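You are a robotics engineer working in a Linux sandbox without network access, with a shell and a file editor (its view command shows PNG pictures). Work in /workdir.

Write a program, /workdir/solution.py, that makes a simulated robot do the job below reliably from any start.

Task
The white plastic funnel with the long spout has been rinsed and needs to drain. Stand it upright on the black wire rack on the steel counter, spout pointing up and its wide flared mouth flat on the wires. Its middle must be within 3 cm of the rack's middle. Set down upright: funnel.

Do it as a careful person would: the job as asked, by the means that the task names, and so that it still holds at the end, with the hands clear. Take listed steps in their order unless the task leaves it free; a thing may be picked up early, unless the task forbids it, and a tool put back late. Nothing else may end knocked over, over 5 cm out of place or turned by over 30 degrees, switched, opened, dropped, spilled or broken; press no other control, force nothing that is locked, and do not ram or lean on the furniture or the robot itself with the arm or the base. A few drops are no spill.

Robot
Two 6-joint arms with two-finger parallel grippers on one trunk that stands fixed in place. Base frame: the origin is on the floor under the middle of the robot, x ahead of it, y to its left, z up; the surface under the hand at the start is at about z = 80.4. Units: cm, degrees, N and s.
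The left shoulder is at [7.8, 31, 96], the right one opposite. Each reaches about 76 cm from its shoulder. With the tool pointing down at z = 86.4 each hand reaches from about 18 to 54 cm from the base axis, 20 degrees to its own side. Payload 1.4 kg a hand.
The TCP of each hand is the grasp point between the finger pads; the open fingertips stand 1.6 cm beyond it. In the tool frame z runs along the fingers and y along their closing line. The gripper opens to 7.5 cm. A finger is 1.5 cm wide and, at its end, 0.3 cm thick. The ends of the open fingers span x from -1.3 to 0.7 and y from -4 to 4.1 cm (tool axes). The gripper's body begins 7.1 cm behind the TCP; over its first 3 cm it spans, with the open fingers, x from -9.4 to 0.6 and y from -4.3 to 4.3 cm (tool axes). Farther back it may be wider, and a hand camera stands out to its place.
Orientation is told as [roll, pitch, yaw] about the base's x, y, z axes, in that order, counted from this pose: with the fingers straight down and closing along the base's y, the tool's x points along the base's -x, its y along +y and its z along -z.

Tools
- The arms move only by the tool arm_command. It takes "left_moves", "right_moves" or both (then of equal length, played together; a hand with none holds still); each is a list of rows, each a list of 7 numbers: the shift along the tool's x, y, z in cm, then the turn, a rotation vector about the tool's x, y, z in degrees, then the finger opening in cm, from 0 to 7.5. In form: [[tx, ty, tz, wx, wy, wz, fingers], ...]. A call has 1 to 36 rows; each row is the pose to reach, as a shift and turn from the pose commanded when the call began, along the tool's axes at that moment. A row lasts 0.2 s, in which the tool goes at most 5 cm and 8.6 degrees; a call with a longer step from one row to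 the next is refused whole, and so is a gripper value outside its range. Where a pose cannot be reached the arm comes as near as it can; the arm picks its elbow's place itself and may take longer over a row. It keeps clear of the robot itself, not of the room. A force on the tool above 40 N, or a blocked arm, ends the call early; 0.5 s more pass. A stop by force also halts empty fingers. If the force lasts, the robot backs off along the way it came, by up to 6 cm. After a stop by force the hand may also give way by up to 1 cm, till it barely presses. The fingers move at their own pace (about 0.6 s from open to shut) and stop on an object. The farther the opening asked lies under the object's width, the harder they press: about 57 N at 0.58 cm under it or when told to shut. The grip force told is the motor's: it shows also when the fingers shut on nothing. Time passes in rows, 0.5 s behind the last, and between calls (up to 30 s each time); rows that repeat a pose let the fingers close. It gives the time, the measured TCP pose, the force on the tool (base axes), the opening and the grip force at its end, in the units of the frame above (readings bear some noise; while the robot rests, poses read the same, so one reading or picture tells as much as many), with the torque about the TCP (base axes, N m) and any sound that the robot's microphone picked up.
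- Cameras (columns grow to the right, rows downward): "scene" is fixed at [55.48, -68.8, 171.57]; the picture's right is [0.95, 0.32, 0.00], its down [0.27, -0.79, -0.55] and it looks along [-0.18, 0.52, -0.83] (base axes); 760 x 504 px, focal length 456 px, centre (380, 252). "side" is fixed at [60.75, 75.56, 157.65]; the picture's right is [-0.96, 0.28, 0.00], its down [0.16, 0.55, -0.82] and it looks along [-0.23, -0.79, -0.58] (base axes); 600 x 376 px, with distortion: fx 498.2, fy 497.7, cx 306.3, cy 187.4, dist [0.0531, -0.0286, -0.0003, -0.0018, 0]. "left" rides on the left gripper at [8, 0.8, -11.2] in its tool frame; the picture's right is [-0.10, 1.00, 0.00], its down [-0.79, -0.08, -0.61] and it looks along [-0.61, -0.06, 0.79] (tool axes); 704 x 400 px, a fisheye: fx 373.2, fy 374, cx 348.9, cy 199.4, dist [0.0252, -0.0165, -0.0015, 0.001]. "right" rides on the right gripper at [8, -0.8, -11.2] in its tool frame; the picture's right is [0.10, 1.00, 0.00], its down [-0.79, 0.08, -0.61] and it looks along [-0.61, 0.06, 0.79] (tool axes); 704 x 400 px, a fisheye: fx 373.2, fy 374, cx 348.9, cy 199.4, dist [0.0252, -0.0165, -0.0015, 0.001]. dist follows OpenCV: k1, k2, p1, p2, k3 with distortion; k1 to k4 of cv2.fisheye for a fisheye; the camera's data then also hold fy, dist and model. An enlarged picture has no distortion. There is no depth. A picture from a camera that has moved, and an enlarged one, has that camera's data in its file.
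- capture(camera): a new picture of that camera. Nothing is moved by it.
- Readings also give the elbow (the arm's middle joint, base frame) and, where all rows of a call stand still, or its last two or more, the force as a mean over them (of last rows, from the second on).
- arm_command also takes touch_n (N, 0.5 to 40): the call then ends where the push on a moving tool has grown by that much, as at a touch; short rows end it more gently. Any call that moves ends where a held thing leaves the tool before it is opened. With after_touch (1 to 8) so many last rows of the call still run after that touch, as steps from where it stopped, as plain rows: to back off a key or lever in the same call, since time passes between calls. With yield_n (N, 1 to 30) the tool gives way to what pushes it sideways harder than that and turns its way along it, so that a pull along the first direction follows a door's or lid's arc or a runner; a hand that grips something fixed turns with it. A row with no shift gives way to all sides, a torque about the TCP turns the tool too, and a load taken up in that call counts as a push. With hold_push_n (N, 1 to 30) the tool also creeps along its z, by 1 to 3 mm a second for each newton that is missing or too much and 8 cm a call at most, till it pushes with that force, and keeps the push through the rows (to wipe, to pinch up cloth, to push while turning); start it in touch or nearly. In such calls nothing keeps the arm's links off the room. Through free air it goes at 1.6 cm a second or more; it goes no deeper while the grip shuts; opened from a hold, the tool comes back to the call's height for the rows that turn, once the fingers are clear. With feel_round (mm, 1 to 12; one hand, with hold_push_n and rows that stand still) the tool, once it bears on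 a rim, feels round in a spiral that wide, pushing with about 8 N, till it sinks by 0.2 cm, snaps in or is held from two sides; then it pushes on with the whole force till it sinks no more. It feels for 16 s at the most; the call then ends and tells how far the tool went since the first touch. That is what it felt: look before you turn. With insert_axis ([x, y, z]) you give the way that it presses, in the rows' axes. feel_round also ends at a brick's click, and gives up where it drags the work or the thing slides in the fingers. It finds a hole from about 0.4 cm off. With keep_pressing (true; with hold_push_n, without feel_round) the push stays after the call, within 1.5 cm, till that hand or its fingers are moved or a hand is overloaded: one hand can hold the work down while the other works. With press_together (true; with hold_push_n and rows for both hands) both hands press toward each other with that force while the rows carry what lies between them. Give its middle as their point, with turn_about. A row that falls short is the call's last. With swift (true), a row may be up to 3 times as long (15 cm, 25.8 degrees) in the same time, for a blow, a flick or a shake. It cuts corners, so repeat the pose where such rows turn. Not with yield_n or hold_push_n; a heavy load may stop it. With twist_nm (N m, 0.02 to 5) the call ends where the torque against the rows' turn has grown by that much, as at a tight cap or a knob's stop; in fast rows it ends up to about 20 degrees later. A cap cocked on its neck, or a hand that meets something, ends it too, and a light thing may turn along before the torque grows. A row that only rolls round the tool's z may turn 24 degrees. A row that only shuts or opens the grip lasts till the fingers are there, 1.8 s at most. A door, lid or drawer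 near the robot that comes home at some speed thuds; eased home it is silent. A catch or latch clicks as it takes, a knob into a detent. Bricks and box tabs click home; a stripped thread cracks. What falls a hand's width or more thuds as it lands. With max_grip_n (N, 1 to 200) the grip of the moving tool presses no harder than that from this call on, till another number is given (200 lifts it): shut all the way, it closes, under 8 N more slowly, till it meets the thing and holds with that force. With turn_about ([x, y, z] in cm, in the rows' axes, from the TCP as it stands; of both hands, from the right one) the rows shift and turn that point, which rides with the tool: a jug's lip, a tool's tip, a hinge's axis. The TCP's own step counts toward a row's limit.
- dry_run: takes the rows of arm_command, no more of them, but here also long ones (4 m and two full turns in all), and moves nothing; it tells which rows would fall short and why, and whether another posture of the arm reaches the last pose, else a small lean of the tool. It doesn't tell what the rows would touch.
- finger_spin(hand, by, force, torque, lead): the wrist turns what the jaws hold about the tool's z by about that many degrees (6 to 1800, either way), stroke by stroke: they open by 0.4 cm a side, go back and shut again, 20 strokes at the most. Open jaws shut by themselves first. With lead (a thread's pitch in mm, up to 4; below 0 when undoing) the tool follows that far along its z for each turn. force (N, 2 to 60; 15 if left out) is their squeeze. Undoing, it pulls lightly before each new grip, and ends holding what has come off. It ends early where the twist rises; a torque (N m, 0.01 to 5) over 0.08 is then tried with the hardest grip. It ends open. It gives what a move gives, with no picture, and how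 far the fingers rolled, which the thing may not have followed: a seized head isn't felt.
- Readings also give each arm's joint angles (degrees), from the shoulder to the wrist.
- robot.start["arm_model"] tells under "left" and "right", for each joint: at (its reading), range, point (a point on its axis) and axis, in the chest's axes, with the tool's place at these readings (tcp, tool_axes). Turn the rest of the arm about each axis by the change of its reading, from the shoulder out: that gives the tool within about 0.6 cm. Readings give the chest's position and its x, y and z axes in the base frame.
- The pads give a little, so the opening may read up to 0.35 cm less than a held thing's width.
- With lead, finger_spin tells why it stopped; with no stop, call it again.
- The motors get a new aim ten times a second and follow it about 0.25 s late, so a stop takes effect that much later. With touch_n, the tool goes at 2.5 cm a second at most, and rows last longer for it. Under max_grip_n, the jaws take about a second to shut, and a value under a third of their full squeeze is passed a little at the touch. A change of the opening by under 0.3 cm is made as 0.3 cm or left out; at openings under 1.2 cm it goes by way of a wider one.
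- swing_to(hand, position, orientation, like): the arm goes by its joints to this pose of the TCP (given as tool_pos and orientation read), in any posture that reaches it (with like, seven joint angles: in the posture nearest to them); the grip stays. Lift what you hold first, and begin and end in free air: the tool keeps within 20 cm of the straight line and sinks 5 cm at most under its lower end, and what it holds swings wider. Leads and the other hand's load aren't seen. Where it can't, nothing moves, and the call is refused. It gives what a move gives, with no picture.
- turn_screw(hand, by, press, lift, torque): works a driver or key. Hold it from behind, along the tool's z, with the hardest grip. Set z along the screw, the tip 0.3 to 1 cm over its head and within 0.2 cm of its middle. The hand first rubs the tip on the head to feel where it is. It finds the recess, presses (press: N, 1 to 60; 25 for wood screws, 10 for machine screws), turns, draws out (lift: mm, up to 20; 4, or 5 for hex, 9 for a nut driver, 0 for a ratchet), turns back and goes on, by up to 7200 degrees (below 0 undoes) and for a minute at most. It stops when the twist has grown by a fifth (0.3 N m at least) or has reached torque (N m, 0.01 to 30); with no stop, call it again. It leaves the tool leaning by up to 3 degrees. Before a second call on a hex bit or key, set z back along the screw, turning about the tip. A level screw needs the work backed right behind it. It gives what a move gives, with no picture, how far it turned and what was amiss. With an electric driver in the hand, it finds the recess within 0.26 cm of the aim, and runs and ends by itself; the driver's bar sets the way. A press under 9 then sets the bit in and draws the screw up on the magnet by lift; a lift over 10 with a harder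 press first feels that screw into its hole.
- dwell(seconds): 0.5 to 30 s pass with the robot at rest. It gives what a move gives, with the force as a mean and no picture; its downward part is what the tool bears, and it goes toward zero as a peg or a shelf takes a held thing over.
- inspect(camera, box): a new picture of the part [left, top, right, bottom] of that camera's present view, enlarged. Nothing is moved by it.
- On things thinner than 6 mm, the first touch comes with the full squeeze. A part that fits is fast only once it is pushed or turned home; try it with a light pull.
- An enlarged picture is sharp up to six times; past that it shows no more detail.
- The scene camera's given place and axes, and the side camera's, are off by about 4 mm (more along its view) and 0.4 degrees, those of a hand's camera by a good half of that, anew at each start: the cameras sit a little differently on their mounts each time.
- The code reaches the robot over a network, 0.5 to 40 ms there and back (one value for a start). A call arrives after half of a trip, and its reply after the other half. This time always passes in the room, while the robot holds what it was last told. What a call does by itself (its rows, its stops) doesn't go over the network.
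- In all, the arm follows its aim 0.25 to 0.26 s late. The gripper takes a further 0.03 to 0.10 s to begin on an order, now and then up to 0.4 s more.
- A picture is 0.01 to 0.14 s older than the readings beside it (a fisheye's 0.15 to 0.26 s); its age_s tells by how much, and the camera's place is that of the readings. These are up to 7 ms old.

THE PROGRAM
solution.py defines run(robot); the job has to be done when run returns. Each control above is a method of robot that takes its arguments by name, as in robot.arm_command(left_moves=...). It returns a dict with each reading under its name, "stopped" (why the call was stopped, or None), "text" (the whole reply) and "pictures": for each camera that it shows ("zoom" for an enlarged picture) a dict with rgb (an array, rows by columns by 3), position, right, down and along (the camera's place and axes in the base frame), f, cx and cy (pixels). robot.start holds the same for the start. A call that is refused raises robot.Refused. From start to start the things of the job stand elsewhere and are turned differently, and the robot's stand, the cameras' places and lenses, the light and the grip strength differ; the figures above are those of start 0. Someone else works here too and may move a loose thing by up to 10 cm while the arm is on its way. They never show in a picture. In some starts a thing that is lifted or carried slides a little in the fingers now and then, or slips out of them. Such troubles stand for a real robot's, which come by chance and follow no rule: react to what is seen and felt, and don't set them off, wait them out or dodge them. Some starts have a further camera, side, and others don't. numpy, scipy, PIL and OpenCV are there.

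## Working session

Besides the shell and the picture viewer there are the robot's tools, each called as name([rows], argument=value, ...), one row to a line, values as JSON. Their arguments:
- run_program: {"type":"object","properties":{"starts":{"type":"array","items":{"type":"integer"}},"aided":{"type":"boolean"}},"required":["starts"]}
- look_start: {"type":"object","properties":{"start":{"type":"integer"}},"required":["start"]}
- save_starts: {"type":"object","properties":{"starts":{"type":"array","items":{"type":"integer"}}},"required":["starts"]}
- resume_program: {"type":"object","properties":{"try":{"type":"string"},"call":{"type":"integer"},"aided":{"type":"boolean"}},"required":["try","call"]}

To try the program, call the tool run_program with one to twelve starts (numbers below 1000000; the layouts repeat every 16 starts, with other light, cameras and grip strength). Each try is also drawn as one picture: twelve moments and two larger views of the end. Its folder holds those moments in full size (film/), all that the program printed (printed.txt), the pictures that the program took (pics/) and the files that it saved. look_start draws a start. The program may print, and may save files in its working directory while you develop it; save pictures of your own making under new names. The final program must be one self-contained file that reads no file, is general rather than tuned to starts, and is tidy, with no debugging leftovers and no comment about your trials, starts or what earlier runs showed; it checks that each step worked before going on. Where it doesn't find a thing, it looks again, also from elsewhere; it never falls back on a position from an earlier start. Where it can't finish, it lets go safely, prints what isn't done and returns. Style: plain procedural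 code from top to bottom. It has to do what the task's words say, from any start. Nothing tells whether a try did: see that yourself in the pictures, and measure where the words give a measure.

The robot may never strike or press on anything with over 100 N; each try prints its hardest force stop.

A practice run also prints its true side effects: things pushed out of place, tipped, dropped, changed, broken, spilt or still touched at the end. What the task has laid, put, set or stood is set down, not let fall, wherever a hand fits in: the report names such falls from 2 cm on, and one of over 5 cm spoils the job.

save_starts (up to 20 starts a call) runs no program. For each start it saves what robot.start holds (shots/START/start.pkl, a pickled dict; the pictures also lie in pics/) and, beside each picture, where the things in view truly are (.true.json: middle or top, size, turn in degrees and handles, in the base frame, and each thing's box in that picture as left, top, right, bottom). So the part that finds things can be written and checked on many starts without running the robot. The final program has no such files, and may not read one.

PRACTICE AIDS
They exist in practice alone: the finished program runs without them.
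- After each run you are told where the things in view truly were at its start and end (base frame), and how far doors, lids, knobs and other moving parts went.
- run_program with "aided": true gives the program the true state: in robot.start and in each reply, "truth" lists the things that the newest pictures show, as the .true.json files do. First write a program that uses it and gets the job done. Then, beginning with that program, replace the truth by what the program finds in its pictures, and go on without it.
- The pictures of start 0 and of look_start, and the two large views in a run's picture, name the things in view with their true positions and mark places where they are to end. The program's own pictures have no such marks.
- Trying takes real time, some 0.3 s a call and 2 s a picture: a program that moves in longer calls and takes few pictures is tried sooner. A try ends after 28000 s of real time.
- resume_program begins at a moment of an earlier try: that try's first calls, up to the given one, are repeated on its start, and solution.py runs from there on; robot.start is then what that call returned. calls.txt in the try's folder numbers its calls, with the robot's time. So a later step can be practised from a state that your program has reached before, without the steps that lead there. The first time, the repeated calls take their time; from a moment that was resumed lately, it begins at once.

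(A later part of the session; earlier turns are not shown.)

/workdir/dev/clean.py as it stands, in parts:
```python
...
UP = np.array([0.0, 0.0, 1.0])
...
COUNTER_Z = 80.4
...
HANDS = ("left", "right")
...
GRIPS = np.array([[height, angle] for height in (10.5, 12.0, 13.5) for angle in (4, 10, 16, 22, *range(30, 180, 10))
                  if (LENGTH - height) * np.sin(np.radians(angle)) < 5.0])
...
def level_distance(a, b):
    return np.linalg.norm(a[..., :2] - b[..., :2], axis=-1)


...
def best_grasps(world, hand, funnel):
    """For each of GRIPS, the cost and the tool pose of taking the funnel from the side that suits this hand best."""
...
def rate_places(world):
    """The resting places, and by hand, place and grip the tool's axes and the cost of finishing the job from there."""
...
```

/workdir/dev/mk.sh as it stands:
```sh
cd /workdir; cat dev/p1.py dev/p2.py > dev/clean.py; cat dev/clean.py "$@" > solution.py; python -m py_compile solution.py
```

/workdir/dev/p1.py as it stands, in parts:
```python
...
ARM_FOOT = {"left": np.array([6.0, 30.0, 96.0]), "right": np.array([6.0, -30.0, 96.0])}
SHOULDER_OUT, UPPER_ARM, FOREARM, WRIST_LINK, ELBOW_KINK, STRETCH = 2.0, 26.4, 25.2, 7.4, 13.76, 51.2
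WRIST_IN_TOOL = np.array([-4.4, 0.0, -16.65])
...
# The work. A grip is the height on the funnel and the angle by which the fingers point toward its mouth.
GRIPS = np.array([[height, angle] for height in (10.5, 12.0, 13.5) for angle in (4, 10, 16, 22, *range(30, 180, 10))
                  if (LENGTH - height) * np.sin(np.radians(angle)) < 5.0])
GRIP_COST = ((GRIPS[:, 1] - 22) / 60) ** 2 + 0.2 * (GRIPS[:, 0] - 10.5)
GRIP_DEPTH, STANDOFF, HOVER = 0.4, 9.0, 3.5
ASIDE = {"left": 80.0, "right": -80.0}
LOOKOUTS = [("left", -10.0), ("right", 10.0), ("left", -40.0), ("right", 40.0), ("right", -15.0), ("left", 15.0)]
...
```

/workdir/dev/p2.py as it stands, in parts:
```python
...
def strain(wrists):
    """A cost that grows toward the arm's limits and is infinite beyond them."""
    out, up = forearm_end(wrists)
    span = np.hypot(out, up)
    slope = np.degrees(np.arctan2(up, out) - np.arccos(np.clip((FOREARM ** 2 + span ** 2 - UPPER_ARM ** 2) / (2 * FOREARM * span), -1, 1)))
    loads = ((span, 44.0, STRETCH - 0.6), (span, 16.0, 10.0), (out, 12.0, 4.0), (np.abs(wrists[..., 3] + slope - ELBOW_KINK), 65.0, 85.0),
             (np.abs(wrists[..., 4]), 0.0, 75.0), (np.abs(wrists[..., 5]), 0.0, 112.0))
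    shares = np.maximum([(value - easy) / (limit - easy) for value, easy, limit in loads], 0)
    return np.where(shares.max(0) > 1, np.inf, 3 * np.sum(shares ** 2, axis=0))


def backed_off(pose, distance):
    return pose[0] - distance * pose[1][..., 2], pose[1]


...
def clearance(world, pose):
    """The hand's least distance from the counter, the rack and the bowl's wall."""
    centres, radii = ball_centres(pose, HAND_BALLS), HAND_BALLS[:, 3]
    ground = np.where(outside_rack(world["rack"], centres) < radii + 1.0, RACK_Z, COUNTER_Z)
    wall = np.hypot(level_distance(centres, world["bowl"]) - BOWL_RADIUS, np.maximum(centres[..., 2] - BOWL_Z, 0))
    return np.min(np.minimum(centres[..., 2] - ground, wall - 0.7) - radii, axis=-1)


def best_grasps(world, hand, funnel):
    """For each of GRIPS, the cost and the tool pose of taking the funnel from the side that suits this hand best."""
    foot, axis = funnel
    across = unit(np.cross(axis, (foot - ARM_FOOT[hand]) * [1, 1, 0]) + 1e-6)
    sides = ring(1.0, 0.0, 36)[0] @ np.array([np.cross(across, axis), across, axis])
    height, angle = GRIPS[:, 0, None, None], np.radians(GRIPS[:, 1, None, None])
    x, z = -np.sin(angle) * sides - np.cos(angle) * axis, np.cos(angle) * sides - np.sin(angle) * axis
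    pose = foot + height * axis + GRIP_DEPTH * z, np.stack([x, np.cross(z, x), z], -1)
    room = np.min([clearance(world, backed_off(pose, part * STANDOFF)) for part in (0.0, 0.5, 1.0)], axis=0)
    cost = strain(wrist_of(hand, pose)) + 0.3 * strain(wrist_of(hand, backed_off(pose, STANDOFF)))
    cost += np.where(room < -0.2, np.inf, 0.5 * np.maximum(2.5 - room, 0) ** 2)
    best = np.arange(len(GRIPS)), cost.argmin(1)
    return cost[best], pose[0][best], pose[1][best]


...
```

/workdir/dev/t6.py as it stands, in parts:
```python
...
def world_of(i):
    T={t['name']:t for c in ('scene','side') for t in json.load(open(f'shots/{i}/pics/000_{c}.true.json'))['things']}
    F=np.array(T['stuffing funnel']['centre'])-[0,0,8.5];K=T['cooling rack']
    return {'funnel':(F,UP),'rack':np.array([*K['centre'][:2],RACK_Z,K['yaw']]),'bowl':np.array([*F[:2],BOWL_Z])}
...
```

```bash
cd /workdir; cat dev/t6.py
python - <<'E'
s=open('dev/p1.py').read()
s=s.replace('SHOULDER_OUT, UPPER_ARM, FOREARM, WRIST_LINK, ELBOW_KINK, STRETCH = 2.0, 26.4, 25.2, 7.4, 13.76, 51.2',
'SHOULDER_OUT, UPPER_ARM, FOREARM, WRIST_LINK, ELBOW_KINK = 2.0, 26.4, 25.2, 7.4, 13.76\nSTRETCH = 50.2  # from the shoulder to the forearm\'s end; a straighter arm can\'t be steered well')
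s=s.replace('(4, 10, 16, 22,','(10, 16, 22,')
open('dev/p1.py','w').write(s)
s=open('dev/p2.py').read()
s=s.replace('(span, 44.0, STRETCH - 0.6)','(span, 43.0, STRETCH - 0.8)')
s=s.replace('''    room = np.min([clearance(world, backed_off(pose, part * STANDOFF)) for part in (0.0, 0.5, 1.0)], axis=0)
''','''    room = np.min([clearance(world, backed_off(pose, part * STANDOFF)) - part * DROOP for part in (0.0, 0.5, 1.0)], axis=0)
''')
open('dev/p2.py','w').write(s)
s=open('dev/p1.py').read()
s=s.replace('GRIP_DEPTH, STANDOFF, HOVER = 0.4, 9.0, 3.5','GRIP_DEPTH, STANDOFF, HOVER = 0.4, 9.0, 3.5\nDROOP = 3.5  # how much lower than it reads a hand may be, until its camera has seen the funnel')
open('dev/p1.py','w').write(s)
E
sh dev/mk.sh dev/wrap.py; python dev/t6.py
```

```text
import sys,json,pickle,time
sys.path.insert(0,'dev')
from clean import *
np.set_printoptions(precision=1,suppress=True,linewidth=200)
def world_of(i):
    T={t['name']:t for c in ('scene','side') for t in json.load(open(f'shots/{i}/pics/000_{c}.true.json'))['things']}
    F=np.array(T['stuffing funnel']['centre'])-[0,0,8.5];K=T['cooling rack']
    return {'funnel':(F,UP),'rack':np.array([*K['centre'][:2],RACK_Z,K['yaw']]),'bowl':np.array([*F[:2],BOWL_Z])}
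if __name__=='__main__':
  for i in range(16):
    w=world_of(i);t=time.time();s=f"{i} F{w['funnel'][0][:2]} K{w['rack'][[0,1,3]]}"
    for leg in range(3):
        g=plan_grasp(w)
        if g is None: s+=' NONE';break
        hand,grip,pose=g;place,axes=plan_place(w,hand,grip)
        wr=wrist_of(hand,(place+GRIPS[grip,0]*UP+.4*axes[:,2],axes))
        s+=f" | {hand} {GRIPS[grip]} span {np.hypot(*forearm_end(wrist_of(hand,pose))):.0f}>{np.hypot(*forearm_end(wr)):.1f} sw {wrist_of(hand,pose)[4]:.0f} off {level_distance(place,w['rack']):.1f} z{place[2]:.0f}"
        w['funnel']=(place,UP)
        if level_distance(place,w['rack'])<2.2: break
    print(s,round(time.time()-t,1))
  s=pickle.load(open('shots/0/start.pkl','rb'));arms={'reading':s}
  p=measured(arms,'left');w=wrist_of('left',p);print(w,pose_of('left',w)[0]-p[0],abs(pose_of('left',w)[1]-p[1]).max(),strain(w),strain(tucked(0)),pose_of('left',tucked(0))[0])
0 F[47. 18.] K[ 46.9 -26.4  73. ] | right [10.5 30. ] span 44>24.2 sw -0 off 0.0 z82 2.3
1 F[52. 23.] K[ 42.  -19.7 -88. ] | left [10.5 30. ] span 29>42.9 sw -0 off 0.0 z82 2.4
2 F[52. 28.] K[ 53.   -8.9 -74. ] | left [10.5 30. ] span 28>42.6 sw -0 off 0.0 z82 2.2
3 F[67.  8.] K[ 66. -33.  67.] | right [12. 10.] span 48>36.2 sw -0 off 0.0 z82 2.4
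4 F[52. 13.] K[  59.6  -26.  -105. ] | right [10.5 30. ] span 44>35.7 sw -0 off 0.0 z82 2.2
5 F[57. 23.] K[ 62.  -19.8  19. ] | right [12. 10.] span 49>33.1 sw -0 off 0.0 z82 2.5
6 F[67. 13.] K[ 60.4 -30.8  85. ] | left [12. 10.] span 39>47.8 sw -0 off 10.0 z82 | right [10.5 22. ] span 29>33.5 sw -0 off 0.0 z82 4.6
7 F[47. 23.] K[ 58.1 -18.3 137. ] | right [12. 16.] span 44>31.2 sw -0 off 0.0 z82 2.1
8 F[47. 13.] K[ 40.1 -19.2  97. ] | left [10.5 30. ] span 27>41.5 sw -0 off 0.0 z82 2.3
9 F[52. 28.] K[ 56.1 -10.1 150. ] | left [12. 22.] span 26>43.3 sw -0 off 0.0 z82 2.4
10 F[57. 28.] K[ 62.  -12.1 -52. ] | left [12. 16.] span 29>47.4 sw -0 off 0.0 z82 2.2
11 F[62. 13.] K[ 62.2 -25.8  98. ] | right [12. 10.] span 46>32.5 sw -0 off 0.0 z82 2.3
12 F[57. 18.] K[ 50.7 -25.5  96. ] | right [12. 16.] span 47>23.2 sw -0 off 0.0 z82 2.3
13 F[57. 28.] K[ 49.7 -10.  -90. ] | left [10.5 30. ] span 33>40.9 sw -0 off 0.0 z82 2.4
14 F[62. 13.] K[ 58.3 -31.2 128. ] | right [12. 10.] span 46>28.6 sw -0 off 0.0 z82 2.3
15 F[62. 28.] K[ 70.1 -13.5 165. ] | left [12. 16.] span 34>44.9 sw -0 off 10.0 z82 | right [10.5 16. ] span 37>43.3 sw -0 off 0.0 z82 4.8
[28.6 29.6 22.8 89.7  0.5 28.5] [ 0. -0.  0.] 4.440892098500626e-16 3.189664525262988 1.5872668864922945 [ 30.6  30.  107.8]
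```

```bash
cd /workdir
python - <<'E'
s=open('dev/p2.py').read()
s=s.replace('''    room = np.min([clearance(world, backed_off(pose, part * STANDOFF)) - part * DROOP for part in (0.0, 0.5, 1.0)], axis=0)
''','''    gaps = np.array([clearance(world, backed_off(pose, part * STANDOFF)) for part in (0.0, 0.5, 1.0)])
''')
s=s.replace('''np.where(room < -0.2, np.inf, 0.5 * np.maximum(2.5 - room, 0) ** 2)''','''np.where((gaps.min(0) < -0.2) | (gaps[-1] < DROOP), np.inf, 0.5 * np.maximum(2.5 - gaps.min(0), 0) ** 2)''')
open('dev/p2.py','w').write(s)
E
sh dev/mk.sh dev/wrap.py; python dev/t6.py
```

```text
0 F[47. 18.] K[ 46.9 -26.4  73. ] | right [10.5 22. ] span 42>21.1 sw -0 off 0.0 z82 2.3
1 F[52. 23.] K[ 42.  -19.7 -88. ] | left [10.5 30. ] span 29>42.9 sw -0 off 0.0 z82 2.3
2 F[52. 28.] K[ 53.   -8.9 -74. ] | left [10.5 30. ] span 28>42.6 sw -0 off 0.0 z82 2.2
3 F[67.  8.] K[ 66. -33.  67.] | right [10.5 16. ] span 49>37.3 sw -0 off 0.0 z82 2.3
4 F[52. 13.] K[  59.6  -26.  -105. ] | right [10.5 22. ] span 42>32.9 sw -0 off 0.0 z82 2.2
5 F[57. 23.] K[ 62.  -19.8  19. ] | right [12. 10.] span 49>33.1 sw -0 off 0.0 z82 2.5
6 F[67. 13.] K[ 60.4 -30.8  85. ] | left [10.5 16. ] span 40>48.9 sw -0 off 10.0 z82 | right [10.5 22. ] span 29>33.5 sw -0 off 0.0 z82 4.7
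7 F[47. 23.] K[ 58.1 -18.3 137. ] | right [10.5 16. ] span 44>30.8 sw -0 off 0.0 z82 2.3
8 F[47. 13.] K[ 40.1 -19.2  97. ] | left [10.5 30. ] span 27>41.5 sw -0 off 0.0 z82 2.1
9 F[52. 28.] K[ 56.1 -10.1 150. ] | left [10.5 22. ] span 25>43.0 sw -0 off 0.0 z82 2.4
10 F[57. 28.] K[ 62.  -12.1 -52. ] | left [10.5 16. ] span 28>47.1 sw -0 off 0.0 z82 2.3
11 F[62. 13.] K[ 62.2 -25.8  98. ] | right [10.5 16. ] span 48>33.7 sw -0 off 0.0 z82 2.4
12 F[57. 18.] K[ 50.7 -25.5  96. ] | right [10.5 16. ] span 47>22.7 sw -0 off 0.0 z82 2.2
13 F[57. 28.] K[ 49.7 -10.  -90. ] | left [10.5 30. ] span 33>40.9 sw -0 off 0.0 z82 2.4
14 F[62. 13.] K[ 58.3 -31.2 128. ] | right [10.5 16. ] span 48>29.7 sw -0 off 0.0 z82 2.2
15 F[62. 28.] K[ 70.1 -13.5 165. ] | left [10.5 16. ] span 33>44.6 sw -0 off 10.0 z82 | right [10.5 16. ] span 37>43.3 sw -0 off 0.0 z82 4.7
[28.6 29.6 22.8 89.7  0.5 28.5] [ 0. -0.  0.] 4.440892098500626e-16 3.189664525262988 1.5872668864922945 [ 30.6  30.  107.8]
```

```bash
cd /workdir; cat > dev/t9.py <<'E'
import sys
sys.path.insert(0,'dev')
from clean import *
import clean
from t6 import world_of
from multiprocessing import Pool
def work(i):
    w=world_of(i);F=w['funnel'][0];K=w['rack'];out=[]
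    for name,base,tilt in (('lean46',F,46),('lean65',F,65),('lieRack',K[:3],100.6),('lieMid',np.append((F[:2]*.6+K[:2]*.4),COUNTER_Z),100.6)):
        s=f'{i:2d} {name:8s}'
        w['funnel']=(F,UP);rates=rate_places(w)[2].min(1)
        for yaw in range(0,360,30):
            t=np.radians(tilt);d=np.array([np.cos(np.radians(yaw)),np.sin(np.radians(yaw)),0]);ax=d*np.sin(t)+UP*np.cos(t)
            foot=base+UP*4.62*np.sin(t)-d*(1.0 if tilt<90 else 0)
            if name=='lieMid' and level_distance(foot+16*ax,F)<12: s+='   --   ';continue
            gs=[best_grasps(w,h,(foot,ax)) for h in HANDS]
            c=rates+[g[0] for g in gs];side,grip=np.unravel_index(c.argmin(),c.shape)
            s+=f" {HANDS[side][0]}{GRIPS[grip,0]:.0f}/{GRIPS[grip,1]:<3.0f}" if np.isfinite(c.min()) else (' grab   ' if np.isfinite([g[0] for g in gs]).any() else ' NONE   ')
        out.append(s)
    return out
if __name__=='__main__':
    r=Pool(2).map(work,range(16))
    print(' '*11+''.join(f' {y:<7d}' for y in range(0,360,30)))
    for k in range(4):
        for o in r: print(o[k])
E
python dev/t9.py
```

```text
            0       30      60      90      120     150     180     210     240     270     300     330    
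 0 lean46   l14/10  l14/10  l14/10  l14/10  r14/10  r14/16  r14/30  r12/50  r12/50  r14/30  l14/10  l14/10 
 1 lean46   l12/10  l14/10  l14/10  l14/10  l14/30  r14/16  r14/30  r12/50  r12/60  l14/10  l14/10  l14/10 
 2 lean46   l12/10  l14/10  l14/10  l14/10  l14/22  l14/30  r14/22  r12/50  r12/50  r14/30  l14/10  l14/10 
 3 lean46   NONE    NONE    l14/10  l14/22  r12/10  r14/16  r14/30  r14/40  r14/30  r14/16  r14/10  NONE   
 4 lean46   l12/10  l14/10  l14/10  l14/10  r14/10  r14/10  r14/30  r12/50  r12/50  r14/30  r14/10  r14/10 
 5 lean46   NONE    l14/10  l14/10  l14/10  l14/10  r14/10  r14/30  r14/40  r14/40  r14/30  r14/10  l10/10 
 6 lean46   NONE    NONE    l14/10  l14/10  l14/10  r14/10  r14/40  r12/50  r14/40  r14/16  NONE    NONE   
 7 lean46   l14/10  l14/10  l14/10  l14/10  l14/10  r14/10  r14/22  r14/40  r12/50  r14/40  r14/10  l14/10 
 8 lean46   l14/10  l14/10  l14/10  l14/16  r14/16  r14/30  r14/30  r14/50  r14/50  l14/10  l14/10  l12/10 
 9 lean46   l12/10  l14/10  l14/10  l14/10  l14/22  r14/10  r14/22  r14/40  r12/50  r14/30  l14/10  l14/10 
10 lean46   NONE    l14/10  l14/10  l14/10  l14/10  l14/16  r14/16  r14/40  r14/40  r14/22  l14/10  l12/10 
11 lean46   NONE    NONE    l14/10  l14/10  l14/16  r14/10  r14/40  r12/50  r14/40  r14/22  r14/10  NONE   
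12 lean46   NONE    l14/10  l14/10  l14/10  l14/10  r14/10  r14/30  r12/50  r14/50  r14/30  r14/10  NONE   
13 lean46   NONE    l14/10  l14/10  l14/10  l14/22  l14/30  r14/22  r14/50  r14/50  l14/10  l14/10  l14/10 
14 lean46   NONE    NONE    l14/10  l14/10  l14/10  r14/10  r14/40  r12/50  r12/50  r14/22  r14/10  NONE   
15 lean46   NONE    NONE    l14/10  l14/10  l14/10  l14/30  r14/22  r14/30  r14/30  r14/22  l14/10  NONE   
 0 lean65   NONE    l14/10  l14/10  l14/10  l14/16  r14/22  r14/30  r14/60  l14/10  l14/10  r14/22  r14/10 
 1 lean65   NONE    l12/10  l14/10  l14/16  l14/30  r14/16  r14/30  r14/60  l14/16  l14/16  l14/10  NONE   
 2 lean65   NONE    NONE    l14/10  l14/16  l14/30  r14/10  r14/22  r14/50  l14/22  l14/16  l14/10  NONE   
 3 lean65   NONE    NONE    l12/10  l14/22  l14/22  r14/16  r14/30  r14/40  r14/30  r14/22  r14/10  NONE   
 4 lean65   NONE    l14/10  l14/10  l14/10  r12/10  r14/16  r14/30  r14/50  r14/50  r14/30  r14/16  r12/10 
 5 lean65   NONE    NONE    l14/10  l14/10  l14/16  r14/10  r14/30  r14/40  r14/40  r14/30  r14/10  NONE   
 6 lean65   NONE    NONE    l12/10  l14/10  l14/10  r14/10  r14/40  r14/40  r14/40  r14/22  NONE    NONE   
 7 lean65   NONE    l14/10  l14/10  l14/10  l14/10  r14/10  r14/30  r14/50  l14/10  r14/40  r14/16  r12/10 
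 8 lean65   NONE    l14/10  l14/16  l14/16  l14/30  r14/30  r14/40  l14/30  l14/16  l14/10  r14/30  r14/10 
 9 lean65   NONE    NONE    l14/10  l14/16  l14/22  r14/10  r14/22  r14/40  l14/22  l14/16  l14/10  NONE   
10 lean65   NONE    NONE    l14/10  l14/10  l14/10  l14/16  r14/22  r14/30  l14/10  r14/30  l14/10  NONE   
11 lean65   NONE    NONE    l14/10  l14/10  l14/16  r14/16  r14/40  r14/40  r14/40  r14/22  r14/10  NONE   
12 lean65   NONE    NONE    l14/10  l14/10  l14/10  r14/16  r14/40  r14/60  r14/60  r14/30  r14/10  NONE   
13 lean65   NONE    NONE    l14/10  l14/16  l14/22  l14/30  r14/30  r14/50  l14/22  l14/16  l14/10  NONE   
14 lean65   NONE    NONE    l14/10  l14/10  l14/16  r14/16  r14/40  r14/50  r14/50  r14/22  r14/10  NONE   
15 lean65   NONE    NONE    l12/10  l14/10  l14/16  l14/22  r14/16  r14/22  r14/22  r14/22  l12/10  NONE   
 0 lieRack  NONE    NONE    NONE    r10/10  r10/22  r12/40  r10/140 r10/140 r10/22  r10/16  NONE    NONE   
 1 lieRack  NONE    NONE    l10/150 l10/130 r10/22  r10/30  l10/22  r10/140 r10/30  r10/22  r10/10  NONE   
 2 lieRack  NONE    NONE    NONE    l12/16  l10/140 r10/16  r10/140 r10/140 r10/140 r10/16  NONE    NONE   
 3 lieRack  NONE    NONE    NONE    NONE    r10/22  r10/140 r10/140 r10/140 r10/140 NONE    NONE    NONE   
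 4 lieRack  NONE    NONE    NONE    NONE    r10/22  r10/140 r10/140 r10/140 r10/16  NONE    NONE    NONE   
 5 lieRack  NONE    NONE    NONE    NONE    r10/140 r10/140 r10/140 r10/140 r10/16  grab    NONE    NONE   
 6 lieRack  NONE    NONE    NONE    NONE    r10/22  r10/140 r10/140 r10/140 r10/22  NONE    NONE    NONE   
 7 lieRack  NONE    NONE    NONE    NONE    r10/140 r10/140 r10/140 r10/140 r10/30  r10/150 NONE    NONE   
 8 lieRack  NONE    NONE    grab    grab    r10/22  r10/30  l10/30  r10/150 r10/30  r10/30  r10/16  NONE   
 9 lieRack  NONE    NONE    NONE    grab    l10/140 r10/16  r10/140 r10/140 r10/140 r10/16  NONE    NONE   
10 lieRack  NONE    NONE    NONE    NONE    l10/130 r14/22  r10/140 r10/140 r10/140 grab    NONE    NONE   
11 lieRack  NONE    NONE    NONE    NONE    r10/22  r10/140 r10/140 r10/140 r10/22  NONE    NONE    NONE   
12 lieRack  NONE    NONE    NONE    grab    r10/22  r10/130 r10/140 r10/130 r10/16  r10/10  NONE    NONE   
13 lieRack  NONE    NONE    NONE    l14/16  r10/10  r10/16  r10/130 r10/130 r10/140 r10/16  NONE    NONE   
14 lieRack  NONE    NONE    NONE    NONE    r10/16  r10/140 r10/140 r10/140 r10/16  NONE    NONE    NONE   
15 lieRack  NONE    NONE    NONE    NONE    grab    r10/140 r10/140 r10/140 r10/140 NONE    NONE    NONE   
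 0 lieMid   NONE    NONE      --      --      --    r12/22  r10/140 r10/140 NONE    NONE    NONE    NONE   
 1 lieMid   NONE    NONE      --      --    NONE    r10/140 r10/140 r12/140 NONE    NONE    NONE    NONE   
 2 lieMid   NONE    NONE      --      --      --    NONE    r10/140 r10/140 NONE    NONE    NONE    NONE   
 3 lieMid   NONE    NONE      --      --      --    r14/30  r10/140 r10/140 NONE    NONE    NONE    NONE   
 4 lieMid   NONE    NONE      --      --      --    NONE    r10/140 r12/140 r10/140 NONE    NONE    NONE   
 5 lieMid   NONE    NONE      --      --      --    NONE    r10/140 l10/10  r10/150 r10/150 NONE    NONE   
 6 lieMid   NONE    NONE      --      --      --    r10/22  r10/140 r10/140 NONE    NONE    NONE    NONE   
 7 lieMid   NONE    NONE    NONE      --      --    NONE    r10/140 l12/10  r10/150 NONE    NONE    NONE   
 8 lieMid   NONE      --      --      --      --    r12/30  r10/140 NONE    NONE    NONE    NONE    NONE   
 9 lieMid   NONE    NONE      --      --      --    NONE    r14/140 r12/140 NONE    NONE    NONE    NONE   
10 lieMid   NONE    NONE      --      --      --    NONE    r10/140 r10/140 NONE    NONE    NONE    NONE   
11 lieMid   NONE    NONE      --      --      --    r14/30  r10/140 r10/140 NONE    NONE    NONE    NONE   
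12 lieMid   NONE    NONE      --      --      --    r10/22  r10/140 r10/140 NONE    NONE    NONE    NONE   
13 lieMid   NONE    NONE      --      --      --    l10/140 l10/140 r10/140 NONE    NONE    NONE    NONE   
14 lieMid   NONE    NONE      --      --      --    r10/22  r10/140 r10/140 NONE    NONE    NONE    NONE   
15 lieMid   NONE    NONE      --      --      --    NONE    r10/140 r10/140 grab    NONE    NONE    NONE   
```

run_program(starts=[37,45,46,47,48,49,50,51,52,53,54,55], aided=true)

```text
start 37: the program ran to its end; ended at 61 s after 38 calls; force stops 0; side effects: none; picture: runs/014_start37/film.png
truly, at the start (base frame, cm): stuffing funnel middle [57.0, 23.0, 90.0], turned -90.0 degrees; cooling rack middle [62.0, -19.8, 81.3], turned 19.0 degrees; steel mixing bowl middle [57.0, 23.0, 84.9], turned -90.0 degrees
truly, at the end (base frame, cm): stuffing funnel middle [63.3, -20.0, 90.7], turned -126.0 degrees; cooling rack middle [62.0, -19.8, 81.3], turned 19.0 degrees
Done: the funnel stands on its mouth in the middle of the rack.

start 45: the program ran to its end; ended at 54 s after 36 calls; force stops 0; side effects: none; picture: runs/014_start45/film.png
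truly, at the start (base frame, cm): stuffing funnel middle [57.0, 28.0, 90.0], turned -90.0 degrees; cooling rack middle [49.7, -10.0, 81.3], turned -90.0 degrees; steel mixing bowl middle [57.0, 28.0, 84.9], turned -90.0 degrees
truly, at the end (base frame, cm): stuffing funnel middle [49.8, -10.8, 90.7], turned -130.0 degrees; cooling rack middle [49.7, -10.0, 81.3], turned -90.0 degrees
Done: the funnel stands on its mouth in the middle of the rack.

start 46: the program ran to its end; ended at 58 s after 39 calls; force stops 0; side effects: none; picture: runs/014_start46/film.png
truly, at the start (base frame, cm): stuffing funnel middle [62.0, 13.0, 90.0], turned -90.0 degrees; cooling rack middle [58.3, -31.2, 81.3], turned 128.0 degrees; steel mixing bowl middle [62.0, 13.0, 84.9], turned -90.0 degrees
truly, at the end (base frame, cm): stuffing funnel middle [59.4, -31.6, 90.7], turned -129.0 degrees; cooling rack middle [58.3, -31.2, 81.3], turned 128.0 degrees
Done: the funnel stands on its mouth in the middle of the rack.

start 47: the program ran to its end; ended at 112 s after 73 calls; force stops 0; side effects: none; picture: runs/014_start47/film.png
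truly, at the start (base frame, cm): stuffing funnel middle [62.0, 28.0, 90.0], turned -90.0 degrees; cooling rack middle [70.1, -13.5, 81.3], turned 165.0 degrees
truly, at the end (base frame, cm): stuffing funnel middle [70.2, -13.0, 90.7], turned -128.0 degrees; cooling rack middle [70.1, -13.5, 81.3], turned 165.0 degrees
The spout isn't seen where it was; looking again.
Done: the funnel stands on its mouth in the middle of the rack.

start 48: the program ran to its end; ended at 103 s after 70 calls; force stops 0; side effects: none; picture: runs/014_start48/film.png
truly, at the start (base frame, cm): stuffing funnel middle [47.0, 18.0, 90.0], turned -90.0 degrees; cooling rack middle [46.9, -26.4, 81.3], turned 73.0 degrees; steel mixing bowl middle [47.0, 18.0, 84.9], turned -90.0 degrees
truly, at the end (base frame, cm): stuffing funnel middle [48.2, -26.7, 90.7], turned 161.0 degrees; cooling rack middle [46.9, -26.4, 81.3], turned 73.0 degrees; plastic sheet middle [38.5, -67.5, 79.4], its own corners [[25.5, -50.9, 74.5], [27.2, -81.2, 71.2], [58.0, -83.4, 82.2], [60.9, -53.3, 81.0]], 63% lying open; bench scraper middle [46.6, -57.9, 81.6], turned 175.0 degrees
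Done: the funnel stands on its mouth in the middle of the rack.

start 49: the program ran to its end; ended at 58 s after 38 calls; force stops 0; side effects: none; picture: runs/014_start49/film.png
truly, at the start (base frame, cm): stuffing funnel middle [52.0, 23.0, 90.0], turned -90.0 degrees; cooling rack middle [42.0, -19.7, 81.3], turned -88.0 degrees; steel mixing bowl middle [52.0, 23.0, 84.9], turned -90.0 degrees
truly, at the end (base frame, cm): stuffing funnel middle [42.2, -20.9, 90.7], turned -137.0 degrees; cooling rack middle [42.0, -19.7, 81.3], turned -88.0 degrees; plastic sheet middle [43.5, -62.5, 79.4], its own corners [[30.2, -46.0, 74.5], [32.9, -76.0, 71.5], [63.1, -78.3, 82.0], [65.9, -48.4, 81.1]], 64% lying open
Done: the funnel stands on its mouth in the middle of the rack.

start 50: the program ran to its end; ended at 52 s after 38 calls; force stops 0; side effects: none; picture: runs/014_start50/film.png
truly, at the start (base frame, cm): stuffing funnel middle [52.0, 28.0, 90.0], turned -90.0 degrees; cooling rack middle [53.0, -8.9, 81.3], turned -74.0 degrees; steel mixing bowl middle [52.0, 28.0, 84.9], turned -90.0 degrees
truly, at the end (base frame, cm): stuffing funnel middle [53.6, -7.9, 90.7], turned -127.0 degrees; cooling rack middle [53.0, -8.9, 81.3], turned -74.0 degrees; bench scraper middle [43.0, -47.8, 81.6], turned 176.0 degrees; plastic sheet middle [43.5, -57.5, 79.4], its own corners [[30.3, -41.0, 74.5], [32.7, -71.0, 71.4], [63.0, -73.4, 82.0], [65.9, -43.5, 81.1]], 64% lying open
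Done: the funnel stands on its mouth in the middle of the rack.

start 51: the program ran to its end; ended at 58 s after 38 calls; force stops 0; side effects: none; picture: runs/014_start51/film.png
truly, at the start (base frame, cm): stuffing funnel middle [67.0, 8.0, 90.0], turned -90.0 degrees; cooling rack middle [66.0, -33.0, 81.3], turned 67.0 degrees
truly, at the end (base frame, cm): stuffing funnel middle [66.8, -33.7, 90.7], turned -124.0 degrees; cooling rack middle [66.0, -33.0, 81.3], turned 67.0 degrees
Done: the funnel stands on its mouth in the middle of the rack.

start 52: the program ran to its end; ended at 56 s after 37 calls; force stops 0; side effects: none; picture: runs/014_start52/film.png
truly, at the start (base frame, cm): stuffing funnel middle [52.0, 13.0, 90.0], turned -90.0 degrees; cooling rack middle [59.6, -26.0, 81.3], turned -105.0 degrees; steel mixing bowl middle [52.0, 13.0, 84.9], turned -90.0 degrees
truly, at the end (base frame, cm): stuffing funnel middle [60.3, -26.2, 90.7], turned -129.0 degrees; cooling rack middle [59.6, -26.0, 81.3], turned -105.0 degrees
Done: the funnel stands on its mouth in the middle of the rack.

start 53: the program ran to its end; ended at 96 s after 61 calls; force stops 0; side effects: none; picture: runs/014_start53/film.png
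truly, at the start (base frame, cm): stuffing funnel middle [57.0, 23.0, 90.0], turned -90.0 degrees; cooling rack middle [62.0, -19.8, 81.3], turned 19.0 degrees; steel mixing bowl middle [57.0, 23.0, 84.9], turned -90.0 degrees
truly, at the end (base frame, cm): stuffing funnel middle [63.1, -19.2, 90.7], turned -140.0 degrees; cooling rack middle [62.0, -19.8, 81.3], turned 19.0 degrees
Done: the funnel stands on its mouth in the middle of the rack.

start 54: the program ran to its end; ended at 186 s after 106 calls; force stops 0; side effects: none; picture: runs/014_start54/film.png
truly, at the start (base frame, cm): stuffing funnel middle [67.0, 13.0, 90.0], turned -90.0 degrees; cooling rack middle [60.4, -30.8, 81.3], turned 85.0 degrees
truly, at the end (base frame, cm): stuffing funnel middle [60.9, -31.0, 90.7], turned -122.0 degrees; cooling rack middle [60.4, -30.8, 81.3], turned 85.0 degrees
The spout isn't seen where it was; looking again.
Done: the funnel stands on its mouth in the middle of the rack.

start 55: the program ran to its end; ended at 57 s after 37 calls; force stops 0; side effects: none; picture: runs/014_start55/film.png
truly, at the start (base frame, cm): stuffing funnel middle [47.0, 23.0, 90.0], turned -90.0 degrees; cooling rack middle [58.1, -18.3, 81.3], turned 137.0 degrees; steel mixing bowl middle [47.0, 23.0, 84.9], turned -90.0 degrees
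truly, at the end (base frame, cm): stuffing funnel middle [59.1, -17.8, 90.7], turned -129.0 degrees; cooling rack middle [58.1, -18.3, 81.3], turned 137.0 degrees; plastic sheet middle [38.5, -62.5, 79.4], its own corners [[25.4, -45.9, 74.5], [27.5, -76.1, 71.3], [58.0, -78.3, 82.1], [60.8, -48.3, 81.0]], 63% lying open
Done: the funnel stands on its mouth in the middle of the rack.
```

```bash
cd /workdir; cat > dev/sumry.py <<'E'
import sys,glob,re
for pat in sys.argv[1:]:
  for run in sorted(glob.glob('runs/'+pat)):
    L=open(run+'/log.txt').read().splitlines()
    plans=[re.search(r"\('(\w+)', array\(\[(.*?)\]",l) for l in L if ' PLAN' in l]
    ws=[float(re.search(r' w ([\d.]+)',l).group(1)) for l in L if 'PICK_UP True' in l or 'SET_DOWN' in l or 'CARRY False' in l]
    stops=[l[:7]+l.split('):')[1][:28] if '):' in l else l[:90] for l in L if 'STOP' in l]
    sv=[l for l in L if 'SURVEY' in l]
    hz=[re.search(r'err \[(.*?)\]',l).group(1).split() for l in L if re.search(r'fit \d+ (left|right)',l)]
    print(run[5:],[p and p.group(1)[0]+p.group(2).replace(' ','') for p in plans],'w',ws,'off',[s.split('off')[-1] for s in sv[1:]],'herr',hz[:1],stops)
E
python dev/sumry.py '012*' '014*'
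```

```text
012_start32 ['r10.5,22.', 'r10.5,22.'] w [3.42, 3.44, 3.55, 3.55] off [' 9.86 true 9.90', ' 1.17 true 1.22'] herr [['1.33', '1.52', '2.01']] []
012_start33 ['l10.5,22.'] w [3.76, 3.76] off [' 0.67 true 0.76'] herr [['-0.51', '0.44', '-1.41']] []
012_start34 ['l10.5,30.'] w [3.7, 3.7] off [' 0.50 true 0.64'] herr [['-0.52', '-0.04', '0.39']] []
012_start35 ['r10.5,16.'] w [3.67, 3.65] off [' 1.10 true 0.63'] herr [['0.28', '-0.83', '-0.32']] []
012_start36 ['r10.5,22.'] w [3.48, 3.53] off [' 0.90 true 0.91'] herr [['0.24', '1.21', '2.66']] []
012_start37 ['r10.5,16.', 'r10.5,16.', 'r10.5,10.'] w [3.61, 3.61] off [' 43.78 true 43.09', ' 43.53 true 43.09', ' 0.97 true 0.92'] herr [['-1.89', '0.44', '3.85']] ['  25.8  the arm was blocked; the co', '  27.2  the arm was blocked; the co', '  53.9  the arm was blocked; the co', '  55.3  the arm was blocked; the co']
012_start38 ['r12.,4.'] w [3.6, 3.58] off [' 0.78 true 0.89'] herr [['-0.', '-0.62', '-0.71']] []
012_start40 ['l10.5,30.'] w [3.67, 3.7] off [' 0.41 true 0.57'] herr [['-0.47', '-0.08', '2.09']] []
012_start41 ['l10.5,22.', 'l10.5,22.'] w [3.48, 0.0, 3.52, 3.52] off [' 38.76 true 38.28', ' 1.04 true 1.00'] herr [['-0.66', '0.42', '-1.71']] ['  27.3  the held thing left the too']
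012_start42 ['l10.5,16.'] w [3.48, 3.51] off [' 0.50 true 0.60'] herr [['0.24', '-0.1', '-1.']] []
012_start43 ['r10.5,16.'] w [3.67, 3.7] off [' 1.19 true 0.98'] herr [['-0.61', '-0.41', '1.64']] []
012_start44 ['l10.5,16.'] w [3.49, 3.49] off [' 0.96 true 1.06'] herr [['-0.65', '-0.14', '1.63']] []
014_start37 ['r12.,10.'] w [3.39, 3.4] off [' 1.16 true 1.32'] herr [['-2.19', '0.14', '4.04']] []
014_start45 ['l10.5,30.'] w [3.55, 3.59] off [' 0.35 true 0.81'] herr [['0.73', '-0.43', '0.08']] []
014_start46 ['r10.5,16.'] w [3.63, 3.63] off [' 1.23 true 1.17'] herr [['-0.11', '-0.22', '0.54']] []
014_start47 ['l10.5,22.', 'r10.5,16.', 'r10.5,16.'] w [3.56, 3.59, 3.63, 3.08] off [' 12.14 true 12.63', ' 9.42 true 9.44', ' 0.50 true 0.51'] herr [['-1.06', '-0.17', '0.37']] []
014_start48 ['r10.5,30.', 'r10.5,30.'] w [3.59, 3.6, 3.71, 3.72] off [' 3.78 true 3.77', ' 1.26 true 1.33'] herr [['0.22', '0.45', '1.6']] []
014_start49 ['l10.5,22.'] w [3.56, 3.6] off [' 0.89 true 1.22'] herr [['-0.38', '0.25', '-0.99']] []
014_start50 ['l10.5,30.'] w [3.61, 3.61] off [' 1.02 true 1.17'] herr [['-0.35', '-0.16', '0.71']] []
014_start51 ['r10.5,16.'] w [3.68, 3.69] off [' 1.01 true 1.06'] herr [['0.03', '-0.94', '-0.57']] []
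014_start52 ['r10.5,30.'] w [3.52, 3.55] off [' 0.66 true 0.73'] herr [['0.08', '1.02', '1.98']] []
014_start53 ['l10.5,16.', 'r10.5,22.'] w [3.5, 3.5, 3.77, 3.74] off [' 5.73 true 5.47', ' 1.13 true 1.25'] herr [['0.21', '0.55', '-1.79']] []
014_start54 ['l10.5,16.', 'l10.5,16.', 'l10.5,10.', 'r10.5,22.'] w [3.69, 3.12, 3.57, 3.19] off [' 43.93 true 44.29', ' 45.24 true 44.01', ' 9.50 true 9.64', ' 0.93 true 0.54'] herr [['-1.6', '2.51', '-1.46']] []
014_start55 ['r10.5,16.'] w [3.59, 3.61] off [' 1.30 true 1.12'] herr [['-0.11', '0.04', '1.54']] []
```

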